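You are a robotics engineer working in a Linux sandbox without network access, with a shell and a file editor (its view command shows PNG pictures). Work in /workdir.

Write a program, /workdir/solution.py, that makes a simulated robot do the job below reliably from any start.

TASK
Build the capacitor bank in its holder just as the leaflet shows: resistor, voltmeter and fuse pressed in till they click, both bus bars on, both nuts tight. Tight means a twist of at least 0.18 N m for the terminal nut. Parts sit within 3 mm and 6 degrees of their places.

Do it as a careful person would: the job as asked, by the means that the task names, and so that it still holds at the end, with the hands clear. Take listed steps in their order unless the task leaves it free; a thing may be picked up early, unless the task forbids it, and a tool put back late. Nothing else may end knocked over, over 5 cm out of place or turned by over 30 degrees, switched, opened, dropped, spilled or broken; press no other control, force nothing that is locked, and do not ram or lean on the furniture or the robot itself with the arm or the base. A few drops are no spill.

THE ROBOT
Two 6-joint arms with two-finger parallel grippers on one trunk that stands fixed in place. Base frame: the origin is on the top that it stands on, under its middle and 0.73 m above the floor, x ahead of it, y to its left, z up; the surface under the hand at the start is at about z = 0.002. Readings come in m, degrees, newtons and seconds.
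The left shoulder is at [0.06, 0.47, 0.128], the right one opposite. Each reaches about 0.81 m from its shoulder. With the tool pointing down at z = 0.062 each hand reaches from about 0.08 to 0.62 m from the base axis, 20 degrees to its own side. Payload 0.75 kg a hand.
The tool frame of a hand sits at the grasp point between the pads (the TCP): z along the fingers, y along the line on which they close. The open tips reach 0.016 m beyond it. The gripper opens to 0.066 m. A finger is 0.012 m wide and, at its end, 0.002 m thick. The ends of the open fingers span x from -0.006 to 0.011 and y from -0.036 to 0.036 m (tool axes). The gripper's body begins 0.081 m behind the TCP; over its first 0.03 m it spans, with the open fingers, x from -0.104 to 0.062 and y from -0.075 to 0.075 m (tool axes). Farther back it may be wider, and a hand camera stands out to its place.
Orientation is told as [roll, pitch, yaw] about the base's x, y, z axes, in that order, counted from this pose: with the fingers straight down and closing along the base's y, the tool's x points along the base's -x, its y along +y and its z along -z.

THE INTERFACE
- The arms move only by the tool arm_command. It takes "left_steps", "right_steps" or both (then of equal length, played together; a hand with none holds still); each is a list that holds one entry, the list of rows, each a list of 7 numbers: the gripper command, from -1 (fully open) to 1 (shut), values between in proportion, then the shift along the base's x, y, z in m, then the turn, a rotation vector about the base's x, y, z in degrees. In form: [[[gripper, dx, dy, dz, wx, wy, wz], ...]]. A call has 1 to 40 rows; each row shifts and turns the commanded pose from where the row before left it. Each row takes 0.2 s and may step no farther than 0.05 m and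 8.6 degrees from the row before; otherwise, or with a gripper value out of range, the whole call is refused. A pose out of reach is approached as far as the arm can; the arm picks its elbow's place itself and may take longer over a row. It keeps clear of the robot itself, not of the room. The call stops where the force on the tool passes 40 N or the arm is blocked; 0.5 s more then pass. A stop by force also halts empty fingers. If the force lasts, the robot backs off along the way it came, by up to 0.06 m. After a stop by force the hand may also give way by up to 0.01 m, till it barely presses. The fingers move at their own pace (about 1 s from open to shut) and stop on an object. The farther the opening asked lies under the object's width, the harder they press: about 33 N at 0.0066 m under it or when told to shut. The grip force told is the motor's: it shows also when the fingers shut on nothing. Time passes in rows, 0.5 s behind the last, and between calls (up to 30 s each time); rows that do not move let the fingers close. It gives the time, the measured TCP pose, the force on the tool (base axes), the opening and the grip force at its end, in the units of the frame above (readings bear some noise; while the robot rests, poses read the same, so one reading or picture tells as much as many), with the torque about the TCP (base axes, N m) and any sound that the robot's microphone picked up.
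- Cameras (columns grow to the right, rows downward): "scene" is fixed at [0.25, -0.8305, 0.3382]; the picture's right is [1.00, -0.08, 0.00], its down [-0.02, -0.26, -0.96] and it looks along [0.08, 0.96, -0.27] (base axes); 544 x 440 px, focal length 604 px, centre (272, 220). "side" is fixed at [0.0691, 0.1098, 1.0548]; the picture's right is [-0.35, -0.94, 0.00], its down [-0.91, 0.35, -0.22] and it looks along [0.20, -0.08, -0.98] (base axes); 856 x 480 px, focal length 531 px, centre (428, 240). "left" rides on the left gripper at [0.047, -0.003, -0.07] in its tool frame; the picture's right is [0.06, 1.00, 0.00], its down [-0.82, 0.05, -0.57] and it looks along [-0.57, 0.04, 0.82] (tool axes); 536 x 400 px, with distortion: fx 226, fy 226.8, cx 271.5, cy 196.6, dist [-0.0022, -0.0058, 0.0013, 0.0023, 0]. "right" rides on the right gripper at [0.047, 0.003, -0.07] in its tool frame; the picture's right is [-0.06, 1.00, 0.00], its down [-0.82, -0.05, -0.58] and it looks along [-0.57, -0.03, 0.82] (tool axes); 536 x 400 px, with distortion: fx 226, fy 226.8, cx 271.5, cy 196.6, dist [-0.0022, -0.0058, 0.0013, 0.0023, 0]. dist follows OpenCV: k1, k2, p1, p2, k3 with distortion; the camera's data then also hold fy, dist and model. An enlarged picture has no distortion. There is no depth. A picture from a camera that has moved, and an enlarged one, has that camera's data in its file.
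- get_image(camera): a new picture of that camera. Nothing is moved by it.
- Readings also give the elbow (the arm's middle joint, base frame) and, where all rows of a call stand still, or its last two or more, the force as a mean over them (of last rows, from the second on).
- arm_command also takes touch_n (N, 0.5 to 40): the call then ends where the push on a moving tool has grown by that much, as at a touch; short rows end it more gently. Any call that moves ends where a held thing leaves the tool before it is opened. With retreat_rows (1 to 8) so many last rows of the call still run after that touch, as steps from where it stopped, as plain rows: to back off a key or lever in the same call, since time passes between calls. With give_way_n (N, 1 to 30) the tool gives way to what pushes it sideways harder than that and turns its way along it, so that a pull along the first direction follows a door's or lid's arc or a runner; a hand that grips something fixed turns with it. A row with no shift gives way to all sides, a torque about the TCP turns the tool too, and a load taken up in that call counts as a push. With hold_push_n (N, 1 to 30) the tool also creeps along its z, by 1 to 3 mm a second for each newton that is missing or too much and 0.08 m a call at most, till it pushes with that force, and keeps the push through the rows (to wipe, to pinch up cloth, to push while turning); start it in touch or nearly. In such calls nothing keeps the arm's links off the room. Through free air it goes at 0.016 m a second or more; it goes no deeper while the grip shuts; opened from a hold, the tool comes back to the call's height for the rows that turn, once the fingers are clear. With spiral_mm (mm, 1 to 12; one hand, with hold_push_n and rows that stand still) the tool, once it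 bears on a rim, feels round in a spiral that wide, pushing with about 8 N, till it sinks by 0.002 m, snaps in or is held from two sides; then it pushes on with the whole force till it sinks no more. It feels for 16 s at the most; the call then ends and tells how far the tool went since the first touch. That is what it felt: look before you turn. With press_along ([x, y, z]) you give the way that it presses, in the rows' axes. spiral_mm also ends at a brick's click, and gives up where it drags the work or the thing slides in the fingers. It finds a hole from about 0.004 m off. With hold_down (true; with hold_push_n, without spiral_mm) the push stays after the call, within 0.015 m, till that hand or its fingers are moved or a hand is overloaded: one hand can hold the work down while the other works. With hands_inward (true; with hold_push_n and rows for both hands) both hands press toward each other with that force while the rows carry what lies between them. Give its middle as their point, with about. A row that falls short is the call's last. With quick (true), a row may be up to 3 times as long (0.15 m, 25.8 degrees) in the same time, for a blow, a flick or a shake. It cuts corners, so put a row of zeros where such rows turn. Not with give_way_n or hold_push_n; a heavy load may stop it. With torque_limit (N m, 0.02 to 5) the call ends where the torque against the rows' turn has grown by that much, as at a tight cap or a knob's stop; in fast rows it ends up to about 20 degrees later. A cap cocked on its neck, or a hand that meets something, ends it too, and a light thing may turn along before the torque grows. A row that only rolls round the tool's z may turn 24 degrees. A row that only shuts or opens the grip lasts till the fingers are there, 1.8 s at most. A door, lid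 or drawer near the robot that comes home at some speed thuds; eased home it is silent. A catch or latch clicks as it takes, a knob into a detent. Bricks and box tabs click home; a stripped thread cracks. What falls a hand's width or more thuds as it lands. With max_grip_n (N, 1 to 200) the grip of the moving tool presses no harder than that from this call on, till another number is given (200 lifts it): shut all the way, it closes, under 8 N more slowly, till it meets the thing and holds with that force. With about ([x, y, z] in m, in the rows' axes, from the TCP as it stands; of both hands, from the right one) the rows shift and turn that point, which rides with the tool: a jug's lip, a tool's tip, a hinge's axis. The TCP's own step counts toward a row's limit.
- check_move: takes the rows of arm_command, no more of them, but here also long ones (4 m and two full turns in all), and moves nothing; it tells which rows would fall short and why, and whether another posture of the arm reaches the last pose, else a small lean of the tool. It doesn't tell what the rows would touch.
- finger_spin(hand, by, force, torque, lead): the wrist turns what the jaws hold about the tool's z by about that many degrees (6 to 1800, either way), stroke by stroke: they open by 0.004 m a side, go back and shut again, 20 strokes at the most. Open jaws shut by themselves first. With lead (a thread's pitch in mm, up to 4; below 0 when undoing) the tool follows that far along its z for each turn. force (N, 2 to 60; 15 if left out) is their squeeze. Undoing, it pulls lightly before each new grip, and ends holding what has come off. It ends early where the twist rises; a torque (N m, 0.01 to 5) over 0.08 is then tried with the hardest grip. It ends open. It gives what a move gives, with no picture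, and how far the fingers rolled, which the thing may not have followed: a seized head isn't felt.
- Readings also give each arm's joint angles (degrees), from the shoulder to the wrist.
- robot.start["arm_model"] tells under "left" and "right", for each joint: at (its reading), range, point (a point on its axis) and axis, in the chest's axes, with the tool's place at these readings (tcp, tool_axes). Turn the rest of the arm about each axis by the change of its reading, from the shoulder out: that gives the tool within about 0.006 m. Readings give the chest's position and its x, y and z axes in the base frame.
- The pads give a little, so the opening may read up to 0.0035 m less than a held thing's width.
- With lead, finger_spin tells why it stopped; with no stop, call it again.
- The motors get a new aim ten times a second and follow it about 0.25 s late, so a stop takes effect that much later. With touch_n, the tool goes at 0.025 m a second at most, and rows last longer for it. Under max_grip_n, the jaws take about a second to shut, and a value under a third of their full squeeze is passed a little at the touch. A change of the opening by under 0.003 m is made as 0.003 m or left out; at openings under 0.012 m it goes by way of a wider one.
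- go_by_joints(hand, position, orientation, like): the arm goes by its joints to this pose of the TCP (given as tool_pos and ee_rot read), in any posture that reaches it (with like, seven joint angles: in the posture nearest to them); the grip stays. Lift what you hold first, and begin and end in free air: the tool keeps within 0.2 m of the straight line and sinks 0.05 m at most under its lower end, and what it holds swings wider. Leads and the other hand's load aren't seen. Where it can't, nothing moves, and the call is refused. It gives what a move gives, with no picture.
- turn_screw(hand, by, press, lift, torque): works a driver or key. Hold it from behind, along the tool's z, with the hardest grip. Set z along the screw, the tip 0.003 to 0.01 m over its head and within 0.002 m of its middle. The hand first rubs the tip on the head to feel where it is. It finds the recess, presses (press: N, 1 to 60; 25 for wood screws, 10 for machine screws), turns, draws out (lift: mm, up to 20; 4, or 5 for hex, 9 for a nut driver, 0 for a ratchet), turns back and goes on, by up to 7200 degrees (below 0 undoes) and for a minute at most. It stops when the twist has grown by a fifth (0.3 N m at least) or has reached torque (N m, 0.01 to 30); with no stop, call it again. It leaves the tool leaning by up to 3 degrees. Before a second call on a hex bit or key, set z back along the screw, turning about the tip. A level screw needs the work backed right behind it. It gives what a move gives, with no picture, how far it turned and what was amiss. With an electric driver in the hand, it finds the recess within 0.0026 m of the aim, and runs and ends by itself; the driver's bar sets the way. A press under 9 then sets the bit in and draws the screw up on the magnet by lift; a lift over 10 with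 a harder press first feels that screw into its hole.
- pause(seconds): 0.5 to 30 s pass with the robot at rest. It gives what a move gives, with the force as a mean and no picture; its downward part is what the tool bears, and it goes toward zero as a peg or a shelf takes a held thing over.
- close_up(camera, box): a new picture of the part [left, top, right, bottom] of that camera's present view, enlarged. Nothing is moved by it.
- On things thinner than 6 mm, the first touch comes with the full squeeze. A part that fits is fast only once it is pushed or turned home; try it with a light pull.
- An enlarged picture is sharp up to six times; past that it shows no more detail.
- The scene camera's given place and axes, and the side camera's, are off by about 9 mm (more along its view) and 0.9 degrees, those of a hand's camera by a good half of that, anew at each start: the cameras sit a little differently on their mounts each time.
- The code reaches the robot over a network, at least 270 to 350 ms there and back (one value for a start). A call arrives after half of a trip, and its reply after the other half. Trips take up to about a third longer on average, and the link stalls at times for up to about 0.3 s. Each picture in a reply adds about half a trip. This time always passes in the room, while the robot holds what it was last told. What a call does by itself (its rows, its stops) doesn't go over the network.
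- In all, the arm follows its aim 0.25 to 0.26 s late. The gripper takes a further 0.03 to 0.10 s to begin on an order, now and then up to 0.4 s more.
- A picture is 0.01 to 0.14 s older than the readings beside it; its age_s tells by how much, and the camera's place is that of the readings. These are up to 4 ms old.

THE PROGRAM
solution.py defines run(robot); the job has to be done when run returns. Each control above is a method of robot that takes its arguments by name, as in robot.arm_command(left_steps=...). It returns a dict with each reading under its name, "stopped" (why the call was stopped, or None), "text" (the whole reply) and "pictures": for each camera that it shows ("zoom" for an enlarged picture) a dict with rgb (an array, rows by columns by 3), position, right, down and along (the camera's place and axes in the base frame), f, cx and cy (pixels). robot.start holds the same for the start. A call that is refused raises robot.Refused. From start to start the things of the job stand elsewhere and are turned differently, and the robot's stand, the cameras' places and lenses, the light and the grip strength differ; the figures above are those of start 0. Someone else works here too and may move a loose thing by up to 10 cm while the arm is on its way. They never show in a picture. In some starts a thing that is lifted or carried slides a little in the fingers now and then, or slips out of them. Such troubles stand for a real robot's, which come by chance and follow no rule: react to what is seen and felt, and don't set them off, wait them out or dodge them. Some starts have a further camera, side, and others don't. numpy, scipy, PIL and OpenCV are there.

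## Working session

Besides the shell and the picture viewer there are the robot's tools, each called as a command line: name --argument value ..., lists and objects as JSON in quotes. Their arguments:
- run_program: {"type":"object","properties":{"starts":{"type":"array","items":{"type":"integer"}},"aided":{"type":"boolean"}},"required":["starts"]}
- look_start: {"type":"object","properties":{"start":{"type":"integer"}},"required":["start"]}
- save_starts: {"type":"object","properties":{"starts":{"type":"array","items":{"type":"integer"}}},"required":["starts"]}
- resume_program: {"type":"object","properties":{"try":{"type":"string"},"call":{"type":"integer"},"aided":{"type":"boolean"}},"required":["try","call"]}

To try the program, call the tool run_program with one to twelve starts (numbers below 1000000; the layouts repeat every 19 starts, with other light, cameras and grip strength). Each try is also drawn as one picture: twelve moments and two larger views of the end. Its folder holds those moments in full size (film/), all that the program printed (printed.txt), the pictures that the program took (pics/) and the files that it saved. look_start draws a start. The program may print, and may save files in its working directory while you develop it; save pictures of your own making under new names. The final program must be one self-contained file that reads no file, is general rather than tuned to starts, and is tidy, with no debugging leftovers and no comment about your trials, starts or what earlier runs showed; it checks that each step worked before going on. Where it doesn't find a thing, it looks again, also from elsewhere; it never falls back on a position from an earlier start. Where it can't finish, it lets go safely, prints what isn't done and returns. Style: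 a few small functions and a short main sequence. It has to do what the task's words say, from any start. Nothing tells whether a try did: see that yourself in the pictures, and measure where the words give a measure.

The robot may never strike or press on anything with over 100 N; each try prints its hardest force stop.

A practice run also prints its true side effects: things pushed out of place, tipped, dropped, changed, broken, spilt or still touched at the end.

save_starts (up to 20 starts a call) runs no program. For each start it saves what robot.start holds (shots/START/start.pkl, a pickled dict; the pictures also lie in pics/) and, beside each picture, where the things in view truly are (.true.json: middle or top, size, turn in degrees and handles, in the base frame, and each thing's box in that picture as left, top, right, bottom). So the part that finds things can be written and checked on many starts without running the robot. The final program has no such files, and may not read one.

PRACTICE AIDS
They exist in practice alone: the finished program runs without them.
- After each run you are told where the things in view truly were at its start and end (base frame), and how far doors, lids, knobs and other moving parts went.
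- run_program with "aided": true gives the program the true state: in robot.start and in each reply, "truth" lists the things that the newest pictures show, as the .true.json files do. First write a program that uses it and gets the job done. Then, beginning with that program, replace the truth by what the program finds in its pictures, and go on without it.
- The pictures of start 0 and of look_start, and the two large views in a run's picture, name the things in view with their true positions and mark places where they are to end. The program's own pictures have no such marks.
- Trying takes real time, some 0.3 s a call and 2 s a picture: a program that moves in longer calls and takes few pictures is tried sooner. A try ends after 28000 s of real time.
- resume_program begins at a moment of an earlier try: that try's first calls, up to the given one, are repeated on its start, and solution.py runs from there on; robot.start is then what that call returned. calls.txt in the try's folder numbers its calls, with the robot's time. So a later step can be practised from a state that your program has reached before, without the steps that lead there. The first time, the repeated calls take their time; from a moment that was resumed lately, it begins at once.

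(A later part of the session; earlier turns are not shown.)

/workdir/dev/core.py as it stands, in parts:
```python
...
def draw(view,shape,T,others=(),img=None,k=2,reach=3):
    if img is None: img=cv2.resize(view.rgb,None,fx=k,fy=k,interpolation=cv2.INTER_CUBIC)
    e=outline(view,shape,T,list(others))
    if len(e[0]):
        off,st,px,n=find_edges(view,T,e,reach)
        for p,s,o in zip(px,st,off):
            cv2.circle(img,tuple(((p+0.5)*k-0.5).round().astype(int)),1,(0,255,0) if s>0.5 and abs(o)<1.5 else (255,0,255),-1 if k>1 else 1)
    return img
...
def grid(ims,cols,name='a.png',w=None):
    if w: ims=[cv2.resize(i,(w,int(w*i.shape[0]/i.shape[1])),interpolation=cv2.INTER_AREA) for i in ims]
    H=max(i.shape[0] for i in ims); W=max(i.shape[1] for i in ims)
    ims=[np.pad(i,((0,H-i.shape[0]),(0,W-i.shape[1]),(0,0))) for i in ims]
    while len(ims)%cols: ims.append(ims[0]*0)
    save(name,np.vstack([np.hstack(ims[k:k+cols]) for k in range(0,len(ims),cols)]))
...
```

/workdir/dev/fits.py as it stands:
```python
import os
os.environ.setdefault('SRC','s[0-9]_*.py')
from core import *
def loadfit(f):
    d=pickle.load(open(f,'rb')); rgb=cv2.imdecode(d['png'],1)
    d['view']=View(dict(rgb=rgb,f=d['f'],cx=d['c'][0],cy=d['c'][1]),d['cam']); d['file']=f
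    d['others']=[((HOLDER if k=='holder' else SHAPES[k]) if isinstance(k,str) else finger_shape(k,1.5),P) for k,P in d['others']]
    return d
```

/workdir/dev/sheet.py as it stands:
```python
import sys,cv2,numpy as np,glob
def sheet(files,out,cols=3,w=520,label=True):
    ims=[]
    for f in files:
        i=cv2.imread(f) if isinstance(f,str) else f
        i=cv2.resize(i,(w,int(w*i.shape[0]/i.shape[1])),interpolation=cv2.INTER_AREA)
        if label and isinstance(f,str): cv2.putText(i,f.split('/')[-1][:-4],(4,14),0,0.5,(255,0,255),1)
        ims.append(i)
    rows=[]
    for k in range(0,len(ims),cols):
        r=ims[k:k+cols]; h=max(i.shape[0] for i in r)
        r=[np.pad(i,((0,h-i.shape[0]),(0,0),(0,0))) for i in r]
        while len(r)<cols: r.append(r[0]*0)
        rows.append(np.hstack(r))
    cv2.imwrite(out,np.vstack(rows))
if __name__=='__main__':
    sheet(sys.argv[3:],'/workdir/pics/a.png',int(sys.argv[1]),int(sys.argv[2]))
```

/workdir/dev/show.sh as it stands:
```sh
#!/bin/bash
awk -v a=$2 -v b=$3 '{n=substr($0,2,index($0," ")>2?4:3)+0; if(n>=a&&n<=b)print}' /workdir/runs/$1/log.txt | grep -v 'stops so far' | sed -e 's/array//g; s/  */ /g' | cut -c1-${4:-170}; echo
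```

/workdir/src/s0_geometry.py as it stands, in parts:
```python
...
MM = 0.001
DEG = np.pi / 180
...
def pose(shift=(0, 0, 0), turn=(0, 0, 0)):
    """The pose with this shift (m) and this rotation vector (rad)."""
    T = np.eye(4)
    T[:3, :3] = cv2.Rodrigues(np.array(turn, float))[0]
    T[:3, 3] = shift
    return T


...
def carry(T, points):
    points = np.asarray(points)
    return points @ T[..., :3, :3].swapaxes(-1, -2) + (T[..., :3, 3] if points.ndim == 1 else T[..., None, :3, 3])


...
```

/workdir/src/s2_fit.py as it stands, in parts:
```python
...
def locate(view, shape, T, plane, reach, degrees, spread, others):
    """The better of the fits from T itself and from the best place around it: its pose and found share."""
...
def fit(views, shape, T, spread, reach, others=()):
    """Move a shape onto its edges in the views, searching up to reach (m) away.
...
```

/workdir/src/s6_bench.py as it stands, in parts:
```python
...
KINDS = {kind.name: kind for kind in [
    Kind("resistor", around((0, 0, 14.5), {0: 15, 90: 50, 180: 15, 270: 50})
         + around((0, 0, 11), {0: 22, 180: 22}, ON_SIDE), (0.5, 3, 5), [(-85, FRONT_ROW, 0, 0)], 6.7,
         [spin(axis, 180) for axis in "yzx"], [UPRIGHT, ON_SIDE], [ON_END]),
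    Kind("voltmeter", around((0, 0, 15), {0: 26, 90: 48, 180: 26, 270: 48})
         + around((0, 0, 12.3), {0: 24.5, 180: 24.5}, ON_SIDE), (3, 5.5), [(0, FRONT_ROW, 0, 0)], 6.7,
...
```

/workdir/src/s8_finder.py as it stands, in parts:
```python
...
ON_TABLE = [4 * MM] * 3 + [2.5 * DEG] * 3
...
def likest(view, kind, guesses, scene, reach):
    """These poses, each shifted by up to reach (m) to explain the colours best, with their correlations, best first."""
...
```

```bash
cd /workdir && ls runs/039_start333/fits | grep -E "^(243|251|283|351|353)_.*jpg" | head -40; ls runs/039_start334/fits | grep -E "^(270|272|280|302)_.*jpg"; dev/show.sh 039_start334 270 272; dev/show.sh 039_start333 243 251 | tail -14; cat src/s2_fit.py
```

```text
243_fuse.jpg
251_fuse.jpg
251_fusex.jpg
251_fusexx.jpg
251_fusexxx.jpg
251_fusexxxx.jpg
251_fusexxxxx.jpg
251_fusexxxxxx.jpg
283_fuse.jpg
283_fusex.jpg
283_fusexx.jpg
283_fusexxx.jpg
283_fusexxxx.jpg
283_fusexxxxx.jpg
283_fusexxxxxx.jpg
351_fuse.jpg
351_fusex.jpg
351_fusexx.jpg
351_fusexxx.jpg
351_fusexxxx.jpg
351_fusexxxxx.jpg
351_fusexxxxxx.jpg
353_fuse.jpg
353_fusex.jpg
353_fusexx.jpg
353_fusexxx.jpg
353_fusexxxx.jpg
353_fusexxxxx.jpg
353_fusexxxxxx.jpg
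270_fuse.jpg
272_fuse.jpg
272_fusex.jpg
272_fusexx.jpg
272_fusexxx.jpg
272_fusexxxx.jpg
272_fusexxxxx.jpg
272_fusexxxxxx.jpg
280_fuse.jpg
280_fusex.jpg
280_fusexx.jpg
280_fusexxx.jpg
280_fusexxxx.jpg
280_fusexxxxx.jpg
280_fusexxxxxx.jpg
302_fuse.jpg
302_fusex.jpg
302_fusexx.jpg
302_fusexxx.jpg
302_fusexxxx.jpg
302_fusexxxxx.jpg
302_fusexxxxxx.jpg
[270 583.9] fit look_at fuse share 0.84 moved [0.1 1.5 0.1 1.5 0.2 0.5] at [180.9 -30.3 5.7]
[272 588.4] likest [0.541, 0.535, 0.533, 0.519, 0.514, 0.514]
[272 588.4] fit examine fuse share 0.40 moved [ 1.5 -0.3 4.5 -0.9 -8.7 -0. ] at [183.6 -24.1 9.7]
[272 588.4] fit examine fuse share 0.44 moved [-2.3 -0.5 -0.9 0.7 5. 0. ] at [190.8 -7.3 9.5]
[272 588.4] fit examine fuse share 0.42 moved [ 4.9 -0.3 7.6 -1.4 -22. -0.2] at [183. -24. 9.7]
[272 588.4] fit examine fuse share 0.45 moved [-2.4 1.9 1.6 1.1 7.9 -0.1] at [179.3 -36.8 11.9]
[272 588.4] fit examine fuse share 0.31 moved [ 3.6 0.5 -4.7 -0.3 -7.8 0. ] at [171.4 -53.7 10.5]
[272 588.4] fit examine fuse share 0.51 moved [ 2.8 -0.9 -0. -0.3 -17.1 -0.2] at [161.7 -14.3 9.1]
[272 588.4] likest [0.495, 0.222]
[272 588.4] fit examine fuse share 0.50 moved [-0.8 -0.2 -0.7 -0.2 -0.3 -0.1] at [161.7 -14.2 8.9]
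[272 588.4] EXAMINE fuse [180.7 -30. 21.7] -> NO
[272 588.4] RESULT [-0.7 0.7 4.7 1.5 0.2 0.3] (([179., -25., 21.]), [(-58.0, 1)]) goal [180. -30. 17.]
[272 588.4] CHECKPOINT find call 272

[249 520.3] likest [0.806, 0.581]
[249 520.3] fit examine fuse share 0.23 moved [ 0.3 0.6 0.4 -0.1 -0.3 -0. ] at [ 334.7 -311.1 1.8]
[249 520.3] EXAMINE fuse [ 322.8 -312.7 17.9] -> NO
[251 525.1] likest [0.489, 0.485, 0.475, 0.461, 0.456, 0.448]
[251 525.1] fit examine fuse share 0.46 moved [ 0.4 -1. -0.6 0.7 21. -0.1] at [148.9 -87.8 9. ]
[251 525.1] fit examine fuse share 0.20 moved [-0.6 -0.8 0.2 -0.2 0.5 0. ] at [150.3 -85.6 9.2]
[251 525.1] fit examine fuse share 0.41 moved [ 8.2 -2.8 0.2 1.2 3.7 -0.1] at [149.4 -86.6 7.2]
[251 525.1] fit examine fuse share 0.37 moved [ -1.1 0.2 0.9 0.2 -15.2 0.1] at [153.9 -85.7 10.2]
[251 525.1] fit examine fuse share 0.55 moved [ 9.9 -1.9 3. 1.2 -5.6 0.1] at [148.4 -88.5 8.1]
[251 525.1] fit examine fuse share 0.59 moved [ -2.2 -1.1 -0.3 -2.7 -20.5 -0.5] at [ 174.3 -108. 8.9]
[251 525.1] likest [0.354, 0.347]
[251 525.1] fit examine fuse share 0.58 moved [-0.7 -0.3 0.4 -2.4 -0.3 0. ] at [ 174.2 -107.9 8.6]
[251 525.1] EXAMINE fuse [150.1 -99.7 9.1] -> NO



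# ---------------------------------------------------------------- fitting shapes to pictures

def features(rgb):
    """Two hue components and a weak brightness: shading and colour casts change them little."""
    r, g, b = np.moveaxis(np.asarray(rgb, np.float32), -1, 0)
    total = r + g + b + 24
    return np.stack([(r - g) / total, ((r + g) / 2 - b) / total, 0.2 * np.log(total)], -1)


def sample(image, pixels):
    grid = np.asarray(pixels, np.float32).reshape(len(pixels), -1, 2)
    return cv2.remap(image, grid, None, cv2.INTER_LINEAR, borderMode=cv2.BORDER_REPLICATE)


def doubled(x, y):
    """A direction as its double angle, so that opposite ones count the same."""
    return np.stack([x * x - y * y, 2 * x * y], -1)


def sharp_edges(rgb):
    """The direction across each sharp edge, whatever its colours; soft shadows give next to nothing."""
    fine, coarse = (cv2.GaussianBlur(rgb.astype(np.float32), (0, 0), sigma) for sigma in (1, 5))
    (fine_y, fine_x), (coarse_y, coarse_x) = (np.gradient(a, axis=(0, 1)) for a in (fine, coarse))
    steep, slow = (fine_x ** 2 + fine_y ** 2).sum(-1), (coarse_x ** 2 + coarse_y ** 2).sum(-1)
    return doubled(fine_x, fine_y).sum(2) * ((1 - 1.8 * slow / (steep + 1)).clip(0) / (steep + 25))[..., None]


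class View:
    """An undistorted picture and the pose of its camera."""

    def __init__(self, picture, camera):
        self.rgb, self.camera = picture["rgb"], camera
        self.f, self.centre = picture["f"], np.array([picture["cx"], picture["cy"]])
        self.size = np.array(self.rgb.shape[1::-1])
        self.features = features(cv2.GaussianBlur(self.rgb.astype(np.float32), (0, 0), 0.8))
        self.edges = sharp_edges(self.rgb)

    def project(self, points):
        local = carry(inv(self.camera), points)
        return self.f * local[..., :2] / np.maximum(local[..., 2:], 1e-3) + self.centre - 0.5

    def rays(self, pixels):
        pixels = np.atleast_2d(pixels)
        return np.c_[(pixels + 0.5 - self.centre) / self.f, np.ones(len(pixels))] @ self.camera[:3, :3].T

    def on_level(self, pixels, z):
        rays = self.rays(pixels)
        return self.camera[:3, 3] + rays * (z - self.camera[2, 3]) / np.minimum(rays[:, 2:], -1e-3)

    def inside(self, pixels, margin=2):
        return np.all((pixels >= margin) & (pixels < self.size - margin - 1), axis=-1)

    def scale(self, point):
        """Pixels to the metre at this point."""
        return self.f / max(carry(inv(self.camera), point)[2], 0.08)

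    def cast(self, pixels, scene):
        """Paint, depth and index in the scene of what each pixel should show ("" and -1: the ground)."""
        paints = np.full(len(pixels), "", "U8")
        depths, owners = np.full(len(pixels), np.inf), np.full(len(pixels), -1)
        rays = self.rays(pixels)
        for owner, (shape, T) in enumerate(scene):
            eye, local = carry(inv(T), self.camera[:3, 3]), rays @ T[:3, :3]
            to_camera = inv(self.camera) @ T
            for paint, corners, planes in shape.solids:
                seen = carry(to_camera, corners)
                near = np.arange(len(pixels))
                if seen[:, 2].min() > 1e-3:
                    outline = self.f * seen[:, :2] / seen[:, 2:] + self.centre
                    near = np.flatnonzero(np.all((pixels > outline.min(0) - 2) & (pixels < outline.max(0) + 2), 1))
                if len(near):
                    slope = local[near] @ planes[:, :3].T
                    t = -(planes[:, :3] @ eye + planes[:, 3]) / np.where(slope == 0, 1e-12, slope)
                    enter, leave = np.where(slope < 0, t, 0).max(1), np.where(slope < 0, np.inf, t).min(1)
                    hit = (enter < leave) & (enter < depths[near])
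                    paints[near[hit]], depths[near[hit]], owners[near[hit]] = paint, enter[hit], owner
        return paints, depths, owners


PAINT_FEATURES = {paint: features(rgb) for paint, rgb in PAINTS.items()}
PAINT_LOOKS = {paint: features([rgb, SHEENS.get(paint, rgb)]) for paint, rgb in PAINTS.items()}


def edge_normals(view, T, points, tangents):
    pixels = view.project(carry(T, points))
    along = view.project(carry(T, points + 1e-4 * tangents)) - pixels
    return pixels, along[:, ::-1] * (1, -1) / np.maximum(norm(along), 1e-9)[:, None]


def outline(view, shape, T, others, most=700):
    """The shape's edge points that part two paints in this view: points, tangents, inner and outer paint."""
    sight = shape.edges[:, :3] - carry(inv(T), view.camera[:3, 3])
    edges = shape.edges[(sight * shape.edges[:, 6:9]).sum(1) * (sight * shape.edges[:, 9:12]).sum(1) < 0]
    edges = edges[view.inside(view.project(carry(T, edges[:, :3])), 4)]
    edges = edges[::len(edges) // (2 * most) + 1]
    points, tangents = edges[:, :3], edges[:, 3:6]
    pixels, normals = edge_normals(view, T, points, tangents)
    outward = view.project(carry(T, points + 1e-4 * (edges[:, 6:9] + edges[:, 9:12]))) - pixels
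    sign = np.sign((outward * normals).sum(1))[:, None]
    probes = np.vstack([pixels + step * sign * normals for step in (-2.5, -0.4, 0.4, 2.5)])
    paints, depths, _ = (a.reshape(4, -1) for a in view.cast(probes, [(shape, T)] + others))
    own = np.array([shape.solids[int(i)][0] for i in edges[:, 12]], "U8")
    depth = carry(inv(view.camera) @ T, points)[:, 2]
    keep = ((paints[0] == own) & (paints[1] == own) & (paints[2] != own) & (paints[2] == paints[3])
            & (paints[2] != "any") & (depths[1] > depth - 0.006) & (depths[2] > depth - 0.001))
    return points[keep], (tangents * sign)[keep], own[keep], paints[2][keep]


def find_edges(view, T, edges, reach):
    """Where the expected step of colour lies across each edge point: offset (px), strength, pixels, normals."""
    points, tangents, inner, outer = edges
    pixels, normals = edge_normals(view, T, points, tangents)
    steps = np.arange(-int(reach) - 2, int(reach) + 3)
    probes = pixels[:, None] + steps[:, None] * normals[:, None]
    profile = sample(view.features, probes)
    change = profile[:, :-2] - profile[:, 2:]
    behind = np.array([PAINT_FEATURES.get(paint, seen) for paint, seen in zip(outer, profile[:, -1])])
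    looks = np.array([PAINT_LOOKS[paint] for paint in inner])
    wanted = looks - behind[:, None]
    wanted[np.isin(inner, ("black", "finger")) & (outer == ""), :, 2] = -0.15
    scores = np.einsum("nsk,nlk->lns", change, wanted / np.maximum(norm(wanted), 0.05)[..., None] ** 2)
    score = np.maximum(scores[0], scores[1] * np.exp(-(norm(profile[:, :-2] - looks[:, 1:]) / 0.15) ** 2))
    sharp = (sample(view.edges, probes[:, 1:-1]) * doubled(*normals.T)[:, None]).sum(-1)
    score = np.maximum(score, 0.3 * sharp)
    peaks = (score[:, 1:-1] >= score[:, :-2]) & (score[:, 1:-1] >= score[:, 2:])
    ranked = np.where(peaks, np.minimum(score[:, 1:-1], 0.5), 0) * np.exp(-0.7 * (steps[2:-2] / reach) ** 2)
    best, rows = ranked.argmax(1) + 1, np.arange(len(points))
    a, b, c = (score[rows, best + k] for k in (-1, 0, 1))
    offset = steps[best + 1] + np.clip(0.5 * (a - c) / np.minimum(a - 2 * b + c, -1e-6), -0.5, 0.5)
    return offset, np.clip((b - 0.06) / 0.12, 0, 1) * (ranked.max(1) > 0), pixels, normals


def seek(view, shape, T, plane, reach, degrees, others):
    """T slid and turned within this plane (its x and y) to where its outline lies best along sharp edges."""
    points, tangents, _, _ = outline(view, shape, T, others, 100)
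    if not len(points):
        return T
    step = max(1.2 * MM, reach / 8)
    lever = norm(carry(inv(plane) @ T, points)[:, :2]).max()
    turns = spin("z", np.linspace(-degrees, degrees, min(2 * int(degrees * DEG * lever / step) + 3, 61)))
    shifts = np.array([pose(shift) for shift in lattice((-reach, -reach, 0), (reach, reach, 0), step)])
    guesses = (plane @ shifts[:, None] @ turns @ inv(plane) @ T).reshape(-1, 4, 4)
    edges = cv2.GaussianBlur(view.edges, (0, 0), max(0.55 * step * view.scale(T[:3, 3]), 1))
    wanted = doubled(*edge_normals(view, T, points, tangents)[1].T)
    return guesses[(sample(edges, view.project(carry(guesses, points))) * wanted).sum((1, 2)).argmax()]


def locate(view, shape, T, plane, reach, degrees, spread, others):
    """The better of the fits from T itself and from the best place around it: its pose and found share."""
    near = fit([view], shape, T, spread, 0.004, others)[:2]
    if near[1] > 0.9:
        return near
    far = fit([view], shape, seek(view, shape, T, plane, reach, degrees, others), spread, 0.003, others)[:2]
    return far if far[1] > near[1] + 0.03 else near


def fit(views, shape, T, spread, reach, others=()):
    """Move a shape onto its edges in the views, searching up to reach (m) away.

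    spread: how far (3 x m, 3 x rad, in its own axes) it may lie from T.
    Returns the pose, the share of its outline that was found, and the information matrix.
    """
    prior, stiffness = T, np.diag(1 / np.square(spread))
    scales = [view.scale(T[:3, 3]) for view in views]
    for stage, shrink in enumerate((1, 0.7, 0.45, 0.25, 0.12, 0, 0)):
        if stage in (0, 2, 5):
            outlines = [outline(view, shape, T, list(others)) for view in views]
        found = []
        for view, edges, scale in zip(views, outlines, scales):
            if len(edges[0]):
                span = np.clip(reach * scale * shrink, 3, 60)
                offset, strength, pixels, normals = find_edges(view, T, edges, span)
                found.append((view, edges[0], pixels + offset[:, None] * normals, normals, strength, span))
        if not found:
            return T, 0.0, np.zeros((6, 6))
        for _ in range(3):
            error = twist(inv(prior) @ T)
            information, pull, share = np.zeros((6, 6)), -stiffness @ error, []
            for view, points, targets, normals, strength, span in found:
                miss = ((targets - view.project(carry(T, points))) * normals).sum(1)
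                weight = strength / (1 + (miss / (0.3 * span)) ** 2) ** 2 / (span * 0.7) ** 2
                slopes = edge_slopes(view, T, points, normals)
                information += slopes.T @ (weight[:, None] * slopes)
                pull += slopes.T @ (weight * miss)
                share.append(strength * (np.abs(miss) < 1.5))
            step = np.linalg.solve(information + stiffness, pull)
            T = T @ pose(step[:3], step[3:])
    return T, float(np.concatenate(share).mean()), information


def edge_slopes(view, T, points, normals):
    """How each edge point moves across its edge (px) with a small motion of the shape in its own axes."""
    to_camera = inv(view.camera) @ T
    local = carry(to_camera, points)
    across = np.c_[normals, -(normals * local[:, :2]).sum(1) / local[:, 2]] * (view.f / local[:, 2:])
    across = across @ to_camera[:3, :3]
    return np.c_[across, np.cross(points, across)]
```

```bash
cd /workdir && python3 dev/sheet.py 3 480 runs/039_start333/fits/243_fuse.jpg runs/039_start333/fits/251_fusexxxxxx.jpg runs/039_start333/fits/353_fusexxxxxx.jpg runs/039_start334/fits/270_fuse.jpg runs/039_start334/fits/272_fusexxxxxx.jpg runs/039_start334/fits/302_fusexxxxxx.jpg
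```

```text
(no output)
```

View /workdir/pics/a.png

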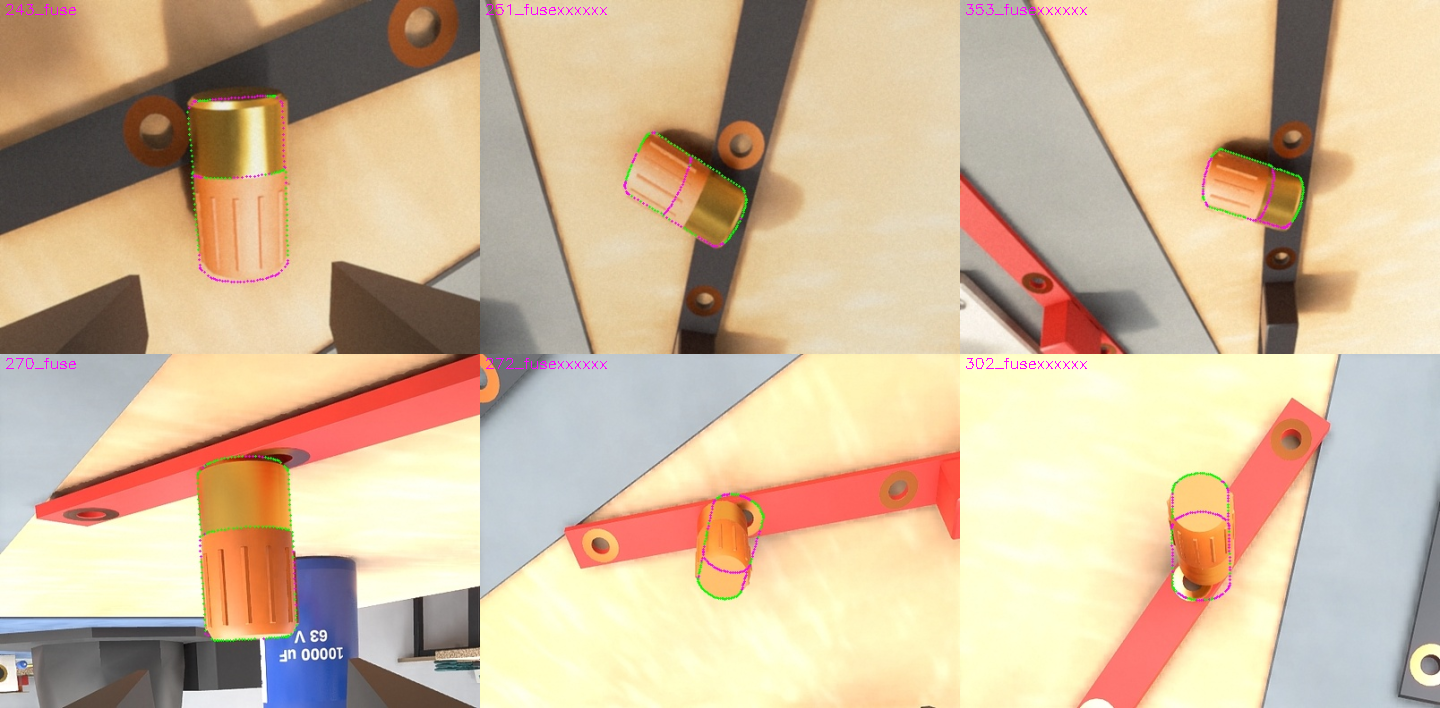

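```bash
cd /workdir && ls -la dev | head -80; cat dev/replay.py; cat dev/drops2.py; cat dev/t_full.py; cat dev/build.py; du -sh runs; df -h . | tail -1; ls runs | sed 's/_start.*//' | uniq -c | tr '\n' ' '
```

```text
total 247072
drwxr-xr-x 3 agent agent      4096 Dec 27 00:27 .
drwxr-xr-x 9 agent agent      4096 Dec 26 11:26 ..
-rw-r--r-- 1 agent agent      3200 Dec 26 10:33 HH.pkl
-rw-r--r-- 1 agent agent       764 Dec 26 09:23 P.pkl
-rw-r--r-- 1 agent agent      1058 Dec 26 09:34 PP.pkl
drwxr-xr-x 2 agent agent      4096 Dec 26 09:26 __pycache__
-rw-r--r-- 1 agent agent       452 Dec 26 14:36 b0.py
-rw-r--r-- 1 agent agent      2374 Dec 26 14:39 b1.py
-rw-r--r-- 1 agent agent       907 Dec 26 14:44 b2.py
-rw-r--r-- 1 agent agent       841 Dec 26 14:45 b3.py
-rw-r--r-- 1 agent agent       258 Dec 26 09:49 build.py
-rw-r--r-- 1 agent agent      1287 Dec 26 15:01 c1.py
-rw-r--r-- 1 agent agent      1331 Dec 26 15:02 c2.py
-rw-r--r-- 1 agent agent       575 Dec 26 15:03 c3.py
-rw-r--r-- 1 agent agent      1167 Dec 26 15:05 c4.py
-rw-r--r-- 1 agent agent      1086 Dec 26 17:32 c5.py
-rw-r--r-- 1 agent agent      2704 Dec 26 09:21 calib.py
-rw-r--r-- 1 agent agent       605 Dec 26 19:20 cams.py
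-rw-r--r-- 1 agent agent      1769 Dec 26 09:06 coarse.py
-rw-r--r-- 1 agent agent      2309 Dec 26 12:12 core.py
-rw-r--r-- 1 agent agent       885 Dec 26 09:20 data.py
-rw-r--r-- 1 agent agent      1865 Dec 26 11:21 dims.py
-rw-r--r-- 1 agent agent      1437 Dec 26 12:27 dims2.py
-rw-r--r-- 1 agent agent      1030 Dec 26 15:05 drops.py
-rw-r--r-- 1 agent agent      2234 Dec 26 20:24 drops2.py
-rw-r--r-- 1 agent agent       289 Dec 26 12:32 ed.py
-rw-r--r-- 1 agent agent      1446 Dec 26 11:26 f1.py
-rw-r--r-- 1 agent agent       866 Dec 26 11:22 f2.py
-rw-r--r-- 1 agent agent      1693 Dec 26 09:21 fing.py
-rw-r--r-- 1 agent agent       384 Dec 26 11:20 fits.py
-rw-r--r-- 1 agent agent       984 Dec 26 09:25 fr.py
-rw-r--r-- 1 agent agent      6706 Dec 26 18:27 harness.py
-rw-r--r-- 1 agent agent 198265172 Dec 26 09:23 hcal.pkl
-rw-r--r-- 1 agent agent      2002 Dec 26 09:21 hcal.py
-rw-r--r-- 1 agent agent       531 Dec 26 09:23 hcal2.py
-rw-r--r-- 1 agent agent      1887 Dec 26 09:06 hold.py
-rw-r--r-- 1 agent agent   1139956 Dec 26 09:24 kin.pkl
-rw-r--r-- 1 agent agent       507 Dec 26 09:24 kin0.py
-rw-r--r-- 1 agent agent   1212969 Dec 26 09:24 kin1.pkl
-rw-r--r-- 1 agent agent      2410 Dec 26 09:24 kin1.py
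-rw-r--r-- 1 agent agent       650 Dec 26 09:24 kin2.py
-rw-r--r-- 1 agent agent      1298 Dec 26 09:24 kinlib.py
-rw-r--r-- 1 agent agent       975 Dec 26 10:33 l2.py
-rw-r--r-- 1 agent agent      1849 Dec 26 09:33 lay.py
-rw-r--r-- 1 agent agent       716 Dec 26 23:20 lint.py
-rw-r--r-- 1 agent agent      1435 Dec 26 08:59 m1.py
-rw-r--r-- 1 agent agent       472 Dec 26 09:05 m2.py
-rw-r--r-- 1 agent agent      1026 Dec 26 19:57 n1.py
-rw-r--r-- 1 agent agent      1024 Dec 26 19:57 n2.py
-rw-r--r-- 1 agent agent    241629 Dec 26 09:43 obs.pkl
-rw-r--r-- 1 agent agent       260 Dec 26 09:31 p1.py
-rw-r--r-- 1 agent agent       454 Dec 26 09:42 p10.py
-rw-r--r-- 1 agent agent       212 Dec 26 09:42 p11.py
-rw-r--r-- 1 agent agent       774 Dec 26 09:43 p12.py
-rw-r--r-- 1 agent agent      1124 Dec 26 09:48 p13.py
-rw-r--r-- 1 agent agent      1136 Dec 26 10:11 p14.py
-rw-r--r-- 1 agent agent       565 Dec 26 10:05 p15.py
-rw-r--r-- 1 agent agent       409 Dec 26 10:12 p16.py
-rw-r--r-- 1 agent agent      1124 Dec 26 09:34 p2.py
-rw-r--r-- 1 agent agent      1370 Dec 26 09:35 p3.py
-rw-r--r-- 1 agent agent      2401 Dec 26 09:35 p4.py
-rw-r--r-- 1 agent agent      1684 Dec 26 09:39 p5.py
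-rw-r--r-- 1 agent agent      1220 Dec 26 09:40 p6.py
-rw-r--r-- 1 agent agent       590 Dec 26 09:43 p7.py
-rw-r--r-- 1 agent agent      2448 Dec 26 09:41 p8.py
-rw-r--r-- 1 agent agent       407 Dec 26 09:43 p9.py
-rw-r--r-- 1 agent agent  51640714 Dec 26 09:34 parts.pkl
-rw-r--r-- 1 agent agent      3436 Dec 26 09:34 parts.py
-rw-r--r-- 1 agent agent      1810 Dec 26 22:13 pl.py
-rw-r--r-- 1 agent agent      1401 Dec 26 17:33 pl2.py
-rw-r--r-- 1 agent agent     84724 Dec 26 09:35 pobs.pkl
-rw-r--r-- 1 agent agent       730 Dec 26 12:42 q1.py
-rw-r--r-- 1 agent agent       786 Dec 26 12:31 q2.py
-rw-r--r-- 1 agent agent      1162 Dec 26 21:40 q3.py
-rw-r--r-- 1 agent agent       874 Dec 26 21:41 q4.py
-rw-r--r-- 1 agent agent       768 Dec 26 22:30 q5.py
-rw-r--r-- 1 agent agent      1082 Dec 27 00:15 q6.py
-rw-r--r-- 1 agent agent      1059 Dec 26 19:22 r1.py
-rw-r--r-- 1 agent agent      1343 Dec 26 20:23 r2.py
# rebuild the calibration of a clean run from its saved pictures
from core import *
import core
def rebuild(rundir,start):
    cache=f'/tmp/cal_{start}.pkl'
    class R: pass
    R.start=pickle.load(open(f'/workdir/shots/{start}/start.pkl','rb'))
    arms=[Arm(R,n) for n in('left','right')]; told={a.name:a.mount for a in arms}
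    files=sorted(glob.glob(rundir+'/pics/*_zoom.png'),key=lambda f:int(os.path.basename(f).split('_')[0]))
    def show(arm,f):
        p=loadpic(f); arm.read=joints_for(arm.shoulder,campose(p)@inv(told[arm.name])); return View(p,arm.tool@arm.mount)
    if os.path.exists(cache):
        H,cal=pickle.load(open(cache,'rb'))
        for a,(o,m) in zip(arms,cal): a.offsets,a.mount=o,m
    else:
        it=iter(files); Arm.follow=lambda *a,**k:None; Arm.view=lambda self,points=None:show(self,next(it))
        H=calibrate(arms); pickle.dump((H,[(a.offsets,a.mount) for a in arms]),open(cache,'wb'))
    return arms,H,lambda arm,n:show(arm,f'{rundir}/pics/{n:03d}_zoom.png')

RNG=[None]; COUNT=collections.Counter(); DROP_P=0.33; DROP_MAX=1; DROP_KINDS=[k for k in KINDS if k!='can']; LAST_KIND='nut'
def rng_of(bench):
    if RNG[0] is None: RNG[0]=np.random.default_rng(int(abs(bench.holder[1,3])*1e7))
    return RNG[0]
_ct=carry_to
def carry_to(bench,move,goal):
    arm,kind=move.arm,move.part.kind; rng=rng_of(bench)
    if sys._getframe(1).f_code.co_name=='_br' or sys._getframe(1).f_code.co_name=='bring':
      if kind.name in DROP_KINDS and COUNT[kind.name]<DROP_MAX and rng.random()<DROP_P:
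        COUNT[kind.name]+=1; u=rng.uniform(0.1,0.999); _f=Arm.follow
        def follow(self,path,rest=2,pace=.04):
            if self is not arm: return _f(self,path,rest,pace)
            way=[self.joints]+list(path); k=u*(len(way)-1); i=int(k)
            _c=Arm.command
            def command(self,aims,rest,**o):
                poses=tool_at(self.shoulder,np.vstack([self.aim]+list(aims)))
                rows=np.c_[np.ones(len(poses)-1),np.diff(poses[:,:3,3],axis=0),twist(poses[1:]@inv(poses[:-1]))[:,3:]/DEG]
                rows[-2:,0]=1-2*min(self.opening+.012,.066)/.066
                for a in range(0,len(rows),40): r=self.robot.arm_command(**{self.name+'_steps':[rows[a:a+40].tolist()]})
                self.take(r)
            Arm.command=command
            try: _f(self,way[1:i+1]+[way[i]+(k-i)*(way[i+1]-way[i])],0,pace)
            finally: Arm.command=_c
            self.set_opening(min(self.opening+.008,.066)); self.set_opening(0)
            log('INDUCED DROP',kind.name,round(u,2),self.tool[:3,3]*1000); print('induced drop',kind.name); raise Trouble('induced drop')
        Arm.follow=follow
        try: _ct(bench,move,goal)
        finally: Arm.follow=_f
    _ct(bench,move,goal)
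_br=bring
def bring(bench,move):
    arm=move.arm
    if move.part.kind.name=='can' and not COUNT['slide'] and move.part.is_upright and rng_of(bench).random()<0:
        COUNT['slide']+=1; arm.set_opening(.046); arm.follow([arm.reachable(raised(arm.tool,.019))],pace=.01); arm.set_opening(0); log('INDUCED SLIDE')
    _br(bench,move)
_in=install
def install(bench,kind):
    if list(KINDS).index(kind.name)>list(KINDS).index(LAST_KIND): raise Trouble('the test ends here')
    _in(bench,kind)
def logged(step):
    def wrapper(bench,m):
        checkpoint(m.part.kind.name,bench.arms,bench); log('MOVE',describe(m))
        try: step(bench,m)
        except Exception as e:
            log('TROUBLE',repr(e),'hand',m.arm.tool[:3,3]*1000,'opening',m.arm.opening,'truth',true_of(m.part)); raise
        log('RESULT',six(inv(m.goal)@m.part.pose),true_of(m.part),'goal',carry(m.goal,m.part.kind.middle)*1000)
    return wrapper
put_aside,fit_in=logged(put_aside),logged(fit_in)
_fp=find_parts
def find_parts(bench):
    QUIET[0]=False; checkpoint('find',bench.arms,bench); _fp(bench); log('MISSING',[k.name for k in bench.missing()])
_ch=check_hold
def check_hold(m):
    _ch(m); log('held',six(m.part.held@m.grasp),m.arm.opening)
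_pu=push
def push(arm,target,points,*a):
    r=_pu(arm,target,points,*a); log('  pushed',r,np.array(arm.miss(target,points))*1000); return r
_ro=Arm.roll
def roll(self,*a,**k):
    _ro(self,*a,**k); log('    roll',a,self.tool[:3,3]*1000,'j6 %.1f'%self.joints[5],'M',self.reply[self.name+'_moment'][2],self.opening,[(t['centre'][2],t['yaw']) for t in SPY.truth if t['name']=='terminal nut' and norm(np.array(t['centre'])-self.tool[:3,3])<.04])
Arm.roll=roll
_run=run
def run(robot):
    global calibrate,Bench,Arm,install
    robot=SPY.bind(robot); st=restore(robot); t0=time.process_time()
    try:
        if not st: return _run(robot)
        arms,bench,more=st; QUIET[0]=False
        try:
            for kind in KINDS.values():
                while bench.free_places(kind): install(bench,kind)
        except Trouble as e: print('GAVE UP',e)
        for a in arms: park(a)
    finally:
        import resource; log('END cpu',round(time.process_time()-t0),'rss',resource.getrusage(0).ru_maxrss//1000)
_hcg=has_caught
def has_caught(arm):
    r=_hcg(arm); log('CAUGHT',r); return r
_let=lettering
def lettering(*a):
    r=_let(*a)
    if r: log('  lettering %.3f'%r)
    return r
import glob,sys
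s=''.join(open(f).read() for f in sorted(glob.glob('/workdir/src/s*_*.py')))
for f in sys.argv[1:]: s+='\n\n'+open('/workdir/dev/'+f).read()
open('/workdir/solution.py','w').write(s); compile(s,'s','exec'); print(len(s.splitlines()),'lines')
12G	runs
/dev/vda        252G   14G   68G  17% /
      1 002       1 003       1 004       1 005       3 007       2 008       2 009       1 010       1 011       2 012       8 013       1 014       2 015       1 016       3 017       2 018       1 019       1 020       2 021       1 022       1 023      10 024      10 025       1 026      10 027      12 028      10 029       1 030       1 032      12 033       1 034       1 035      12 036       1 038      12 039 
```

```bash
cd /workdir && cat dev/r2.py; echo ------; cat dev/r1.py; echo -----; cat dev/truthpose.py; for r in 023 024 025 027 028 033 039; do echo $r $(grep -h "EXAMINE" runs/${r}_start*/log.txt 2>/dev/null| wc -l) $(grep -h "EXAMINE" runs/${r}_start*/log.txt 2>/dev/null | grep -c "NO$") $(grep -h "INDUCED" runs/${r}_start*/log.txt 2>/dev/null| wc -l); done
```

```text
import os; os.environ['SRC']='s*_*.py'
from fits import *
kind=KINDS['resistor']
LABEL=lattice((-20,-5,22),(20,5,22),0.5)
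INKED=(np.abs(LABEL[:,1])<2.2)&(np.searchsorted(np.ravel(LETTERING),LABEL[:,0])%2==1)
def lettering(view,T,scene):
    pixels=view.project(carry(T,LABEL*MM)); eye=carry(inv(T),view.camera[:3,3])-LABEL.mean(0)*MM
    if eye[2]<.3*norm(eye) or view.cast(pixels,[(kind.shape,T)]+scene)[2].any(): return np.nan
    g=sample(view.features,pixels)[:,0,0]
    return g[INKED].mean()-g[~INKED].mean()
ink=[];blank=[]
for f in sorted(glob.glob('/workdir/runs/02[0-8]_*/fits/*resis*.pkl')):
    raw=pickle.load(open(f,'rb'))
    if raw.get('who') not in('examine','look_at') or raw.get('share',0)<.6: continue
    if raw['who']=='examine' and os.path.exists(f[:-4]+'x.pkl'): continue
    d=loadfit(f); v=d['view']; T=d['out']
    r=np.array([lettering(v,T@L,d['others']) for L in kind.lookalikes]); n=f[14:].replace('/fits','')
    if np.isfinite(r[0]): ink.append((r[0],r[0]/r[3],n,raw['who']))
    if np.isfinite(r[1]): blank.append((max(r[1],r[2]),n,raw['who']))
print(len(ink),len(blank))
for x in sorted(ink)[:8]+sorted(ink)[-2:]: print('ink %.3f ratio %.2f'%x[:2],*x[2:])
for x in sorted(ink,key=lambda x:x[1])[:8]: print('RATIO ink %.3f ratio %.2f'%x[:2],*x[2:])
for x in sorted(blank)[-6:]: print('blank %.3f'%x[0],*x[1:])
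------
import os; os.environ['SRC']='s*_*.py'
from fits import *
kind=KINDS['resistor']
G=lattice((-20,-5.5,22),(20,5.5,22),0.5)
INK=(np.abs(G[:,1])<2.2)&np.any([(G[:,0]>a)&(G[:,0]<b) for a,b in LETTERING],0)
def lettering(view,T):
    sight=carry(inv(T),view.camera[:3,3])-(0,0,.022)
    g=evidence(sample(view.features,view.project(carry(T,G*MM)))[:,0],'green')
    return sight[2]/norm(sight),1-g[INK].mean()/g[~INK].mean()
rows=[]
for f in sorted(glob.glob('/workdir/runs/02[0-8]_*/fits/*resis*.pkl')):
    raw=pickle.load(open(f,'rb'))
    if raw.get('who') not in('examine','look_at') or raw.get('share',0)<.6: continue
    d=loadfit(f); v=d['view']; T=d['out']
    r=[lettering(v,T@L) for L in kind.lookalikes]
    rows.append((f[14:].replace('/fits',''),raw['who'],T[2,2],r))
pickle.dump(rows,open('/tmp/r1.pkl','wb'))
for f,who,up,r in rows: print(f[:28],who[:4],f'up {up:.1f}',f'top {r[0][0]:.2f}: {r[0][1]:.2f} / {r[3][1]:.2f}' if r[0][0]>0 else '', f'bottom {r[1][0]:.2f}: {r[1][1]:.2f} / {r[2][1]:.2f}' if r[1][0]>0 else '') if who=='examine' else None
-----
NAMES={'can capacitor':'can','red bus bar':'red bar','black bus bar':'black bar','terminal nut':'nut','voltmeter':'voltmeter','bleed resistor':'resistor','fuse cartridge':'fuse'}
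def truth_part(t):
    kind=KINDS[NAMES[t['name']]]; yaw=t['yaw']; R=np.eye(4)
    if 'bar' in kind.name: yaw+=180
    if t.get('tilt',0)>60:
        R=spin('x',90)
        if kind.name=='fuse': yaw+=90
    T=spin('z',yaw)@R
    T[:3,3]=np.array(t['centre'])-carry(T,kind.middle)
    return Part(kind,T)
023 0 0 0
024 300 146 0
025 150 36 0
027 197 42 21
028 216 11 28
033 332 16 34
039 311 132 0
```

```bash
cd /workdir && cat src/s0_geometry.py src/s4_arm.py
```

```text
"""Builds the capacitor bank: resistor, voltmeter and fuse, then the cans, the bus bars and the terminal nuts.

Every thing is located by fitting its shape to the pictures of the hand cameras. The holder serves to calibrate
both arms. A part that cannot go straight to its place is set down and taken anew, and one that is lost is sought.
"""
import collections
import contextlib
import itertools

import cv2
import numpy as np
from scipy.optimize import least_squares
from scipy.spatial import ConvexHull
from scipy.spatial.transform import Rotation

MM = 0.001
DEG = np.pi / 180


# ---------------------------------------------------------------- poses (4 x 4 matrices, or stacks of them)

def pose(shift=(0, 0, 0), turn=(0, 0, 0)):
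    """The pose with this shift (m) and this rotation vector (rad)."""
    T = np.eye(4)
    T[:3, :3] = cv2.Rodrigues(np.array(turn, float))[0]
    T[:3, 3] = shift
    return T


def spin(axis, degrees):
    """The turn about the axis "x", "y" or "z"."""
    angle = np.asarray(degrees) * DEG
    i, j = {"x": (1, 2), "y": (2, 0), "z": (0, 1)}[axis]
    T = np.tile(np.eye(4), angle.shape + (1, 1))
    T[..., i, i] = T[..., j, j] = np.cos(angle)
    T[..., j, i], T[..., i, j] = np.sin(angle), -np.sin(angle)
    return T


def flat(x, y, z, yaw):
    return pose((x, y, z)) @ spin("z", yaw)


def raised(T, height):
    return pose((0, 0, height)) @ T


def inv(T):
    out = np.array(T)
    out[..., :3, :3] = T[..., :3, :3].swapaxes(-1, -2)
    out[..., :3, 3:] = -out[..., :3, :3] @ T[..., :3, 3:]
    return out


def carry(T, points):
    points = np.asarray(points)
    return points @ T[..., :3, :3].swapaxes(-1, -2) + (T[..., :3, 3] if points.ndim == 1 else T[..., None, :3, 3])


def twist(T):
    """Shift and rotation vector of a pose, as six numbers."""
    return np.concatenate([T[..., :3, 3], Rotation.from_matrix(T[..., :3, :3]).as_rotvec()], -1)


def heading(direction):
    return np.arctan2(direction[..., 1], direction[..., 0]) / DEG


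def wrapped(degrees):
    return (degrees + 180) % 360 - 180


def norm(v):
    return np.linalg.norm(v, axis=-1)


def lattice(low, high, spacing):
    axes = [np.linspace(a, b, int(np.ceil((b - a) / spacing)) + 1) for a, b in zip(low, high)]
    return np.array(list(itertools.product(*axes)))


# ---------------------------------------------------------------- an arm with its gripper and camera

DOWN = np.diag([-1.0, 1, -1, 1])
FULL_OPENING = 0.066


class Trouble(Exception):
    """A step that could not be done."""


def camera_pose(picture):
    axes = Rotation.from_matrix(np.array([picture["right"], picture["down"], picture["along"]]).T)
    return pose(picture["position"], axes.as_rotvec())


class Arm:
    """Poses and joint angles are the true ones, as far as the calibration (offsets, mount) knows them."""

    def __init__(self, robot, name):
        self.robot, self.name = robot, name
        self.shoulder = carry(pose(robot.start["chest position"]), robot.start["arm_model"][name]["point"][1])
        self.lens = robot.start["pictures"][name]
        self.offsets, self.grip, self.clicks = np.zeros(6), -1.0, 0
        self.take(robot.start)
        self.mount = inv(self.tool) @ camera_pose(self.lens)

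    def take(self, reply, aim=None):
        """Note the readings of a reply. Without a known aim, the joints are taken to rest at their sag."""
        turn = Rotation.from_euler("xyz", reply[self.name + "_ee_rot"], degrees=True).as_rotvec()
        self.read = joints_for(self.shoulder, pose(reply[self.name + "_tool_pos"], turn) @ DOWN)
        self.opening, self.reply = reply[self.name + "_grip_width"], reply
        self.aim = self.read + np.mean(lag_range(self.read), 0) if aim is None else aim
        self.clicks += reply["text"].count("snap") - reply["text"].count("pop")

    @property
    def limits(self):
        return np.array([WAIST_RANGES[self.name]] + OTHER_RANGES).T + self.offsets

    def margins(self, joints):
        return np.minimum(joints - self.limits[0], self.limits[1] - joints)

    @property
    def joints(self):
        return self.read + self.offsets

    @property
    def tool(self):
        return tool_at(self.shoulder, self.joints)

    def call(self, control, **arguments):
        try:
            return getattr(self.robot, control)(**arguments)
        except self.robot.Refused as refusal:
            raise Trouble(f"the robot refused a call ({refusal})")

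    def command(self, aims, rest, **options):
        """Lead the joints' aim through these angles, then stand still for some rows."""
        poses = tool_at(self.shoulder, np.vstack([self.aim] + list(aims) + [aims[-1]] * rest))
        shifts, turns = np.diff(poses[:, :3, 3], axis=0), twist(poses[1:] @ inv(poses[:-1]))[:, 3:] / DEG
        pieces = np.maximum(norm(shifts) / 0.048, norm(turns) / np.where(norm(shifts) < 1e-7, 23, 8.4)).astype(int) + 1
        rows = [[self.grip, *step] for step in np.repeat(np.c_[shifts, turns] / pieces[:, None], pieces, 0).tolist()]
        for first in range(0, len(rows), 40):
            reply = self.call("arm_command", **{self.name + "_steps": [rows[first:first + 40]]}, **options)
            if reply["stopped"] or "out of reach" in reply["text"]:
                return self.take(reply)
        self.take(reply, aims[-1])

    def follow(self, path, rest=2, pace=0.04):
        """Move through these joint angles in free air, leading each joint by its sag and friction."""
        here, lag, aims = self.joints, self.aim - self.read, []
        for goal in np.clip(path, *self.limits):
            steps = np.linspace(here, goal, 9)
            poses = tool_at(self.shoulder, steps)
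            moves = twist(inv(poses[:-1]) @ poses[1:])
            rows = int(8 * max(norm(moves[:, :3]).max() / pace, norm(moves[:, 3:]).max() / (7 * DEG))) + 1
            for joints in np.linspace(here, goal, rows + 1)[1:]:
                lag = np.clip(lag + (goal - here) / rows, *lag_range(joints))
                aims.append(joints - self.offsets + lag)
            here = goal
        self.command(aims, rest)
        self.aim = self.read + np.clip(self.aim - self.read, *lag_range(self.read))
        if self.reply["stopped"]:
            raise Trouble(f"the {self.name} hand was stopped on its way ({self.reply['stopped']})")

    def correction(self, joints, target, points):
        """The change of elbow and wrist that brings these points of the tool to where the target pose has them.

        Waist and shoulder stay, since they start with a jerk.
        """
        def miss(angles):
            tool = tool_at(self.shoulder, angles)
            gaps = (carry(tool, points) - carry(target, points)) * (1, 1, 0.5) / np.sqrt(len(points))
            return np.r_[gaps.ravel() / MM, 0.3 * twist(inv(target) @ tool)[3:] / DEG]

        error = miss(joints)
        slopes = np.array([(miss(joints + 0.1 * step) - error) / 0.1 for step in np.eye(6)[2:]]).T
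        return np.r_[0, 0, np.linalg.lstsq(slopes, -error, rcond=None)[0]]

    def poised(self, target, points, height):
        """The joint angles this high over the target from which elbow and wrist alone can reach it."""
        joints = self.reachable(target)
        for _ in range(2):
            joints = joints + self.correction(joints, raised(target, height), points)
        return joints

    def relax(self, joints=slice(None)):
        """Take the load off these joints, so that they rest in the middle of their friction."""
        aim = self.aim.copy()
        aim[joints] = (self.read + np.mean(lag_range(self.read), 0))[joints]
        self.command([aim], 0)

    def trim(self, target, points):
        """A short step toward the target; returns by how much the points stayed higher than meant."""
        step = 0.85 * self.correction(self.joints, target, points)
        meant = carry(tool_at(self.shoulder, self.joints + step), points)[:, 2].mean()
        self.command(np.linspace(self.aim, self.aim + step, int(abs(step).max() / 0.8) + 2)[1:], 1)
        return carry(self.tool, points)[:, 2].mean() - meant

    def miss(self, target, points):
        """How far these points of the tool lie beside (at most) and over (in the mean) their places."""
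        gaps = carry(self.tool, points) - carry(target, points)
        return norm(gaps[:, :2]).max(), gaps[:, 2].mean()

    def roll(self, angle, pace, rest=1, **options):
        """Turn the last joint alone, by this many degrees a row."""
        step = np.eye(6)[5] * (angle - self.joints[5])
        self.command(np.linspace(self.aim, self.aim + step, int(abs(step[5]) / pace) + 2)[1:], rest, **options)

    def open_to(self, opening):
        """Choose the opening for the next moves."""
        self.grip = float(np.clip(1 - 2 * opening / FULL_OPENING, -1, 1))
        return opening

    def set_opening(self, opening):
        self.open_to(opening)
        self.command([self.aim], 1)

    def view(self, points=None):
        """A picture, enlarged around these points of the room if any are given."""
        size = np.array(self.lens["rgb"].shape[1::-1])
        middle, scale = size / 2, 1.0
        if points is not None:
            local = carry(inv(self.tool @ self.mount), points)
            pixels = self.lens["f"] * local[:, :2] / np.maximum(local[:, 2:], 0.02) + (self.lens["cx"], self.lens["cy"])
            low, high = np.clip([pixels.min(0), pixels.max(0)], 0, size)
            scale = np.clip(((high - low + 16) / size).max(), 0.2, 1)
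            middle = np.clip((low + high) / 2, scale * size / 2, size - scale * size / 2)
        corners = np.r_[middle - scale * size / 2, middle + scale * size / 2].round().astype(int)
        reply = self.call("close_up", camera=self.name, box=corners.tolist())
        return View(reply["pictures"]["zoom"], self.tool @ self.mount)

    def fingers(self):
        return finger_shape(self.opening / MM, 1.5), self.tool

    def reachable(self, tool):
        """Joint angles for this pose, leaning the tool about its grasp point as far as the reach demands."""
        outward = tool[:3, 3] - self.shoulder
        axis = np.cross(tool[:3, 2], outward)
        for lean in np.arange(0, 60, 0.5):
            turn = pose(turn=axis / norm(axis) * lean * DEG)
            joints = joints_for(self.shoulder, pose(tool[:3, 3]) @ turn @ pose(-tool[:3, 3]) @ tool)
            if joints[2] >= self.limits[0, 2] and joints[4] <= self.limits[1, 4]:
                break
        return joints.clip(*self.limits)
```

```bash
cd /workdir && cat dev/fits.py && cat > dev/e0.py <<'E'
from fits import *
kind=KINDS['fuse']; ims=[]
for f in ['039_start333/fits/243_fuse','039_start333/fits/251_fusexxxxxx','039_start333/fits/353_fusexxxxxx','039_start333/fits/351_fusexxxxxx','039_start333/fits/283_fusexxxxxx']:
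    d=loadfit('/workdir/runs/'+f+'.pkl'); v=d['view']
    for L in kind.lookalikes:
        T0=d['out']@L; row=[]
        for spread in (ON_TABLE,[4*MM]*3+[6*DEG]*3,[8*MM]*3+[10*DEG]*3):
            T,s=locate(v,kind.shape,T0,pose(carry(T0,kind.middle)),.01,20,spread,d['others'])
            T,s,_=fit([v],kind.shape,T,spread,.003,d['others'])
            row.append(f'{s:.2f} z {carry(T,kind.middle)[2]*1000:.1f} tilt {np.degrees(np.arcsin(T[2,2])):.1f}')
        print(f,row,'match',likest(v,kind,T[None],d['others'],.001)[0][1].round(2))
        ims.append(draw(v,kind.shape,T,d['others'],k=1))
grid(ims[:6],3,w=500)
E
cd dev && OMP_NUM_THREADS=1 python3 e0.py
```

```text
import os
os.environ.setdefault('SRC','s[0-9]_*.py')
from core import *
def loadfit(f):
    d=pickle.load(open(f,'rb')); rgb=cv2.imdecode(d['png'],1)
    d['view']=View(dict(rgb=rgb,f=d['f'],cx=d['c'][0],cy=d['c'][1]),d['cam']); d['file']=f
    d['others']=[((HOLDER if k=='holder' else SHAPES[k]) if isinstance(k,str) else finger_shape(k,1.5),P) for k,P in d['others']]
    return d
039_start333/fits/243_fuse ['0.52 z 6.8 tilt -2.3', '0.57 z 6.0 tilt -2.8', '0.59 z 5.5 tilt -3.1'] match 0.17
039_start333/fits/243_fuse ['0.51 z 10.3 tilt 0.8', '0.38 z 9.9 tilt 3.7', '0.59 z 11.3 tilt 8.5'] match 0.28
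039_start333/fits/251_fusexxxxxx ['0.58 z 11.0 tilt 5.9', '0.62 z 12.6 tilt 9.7', '0.62 z 12.5 tilt 10.3'] match 0.36
039_start333/fits/251_fusexxxxxx ['0.55 z 9.0 tilt -3.7', '0.75 z 12.2 tilt -11.3', '0.75 z 12.2 tilt -11.3'] match 0.34
039_start333/fits/353_fusexxxxxx ['0.61 z 4.7 tilt -1.4', '0.68 z 7.5 tilt -7.9', '0.88 z 11.1 tilt -12.9'] match 0.38
039_start333/fits/353_fusexxxxxx ['0.59 z 5.2 tilt 1.1', '0.72 z 7.9 tilt 9.0', '0.73 z 8.2 tilt 9.5'] match 0.35
039_start333/fits/351_fusexxxxxx ['0.49 z 13.3 tilt 1.7', '0.55 z 13.2 tilt 7.0', '0.56 z 12.9 tilt 7.4'] match 0.25
039_start333/fits/351_fusexxxxxx ['0.51 z 13.2 tilt -3.1', '0.65 z 11.6 tilt -9.3', '0.65 z 11.6 tilt -9.3'] match 0.23
039_start333/fits/283_fusexxxxxx ['0.34 z 10.8 tilt -0.1', '0.34 z 10.6 tilt 2.3', '0.34 z 9.7 tilt 3.8'] match 0.38
039_start333/fits/283_fusexxxxxx ['0.26 z 10.9 tilt -0.7', '0.26 z 10.2 tilt -1.8', '0.29 z 12.1 tilt -6.2'] match 0.26
```

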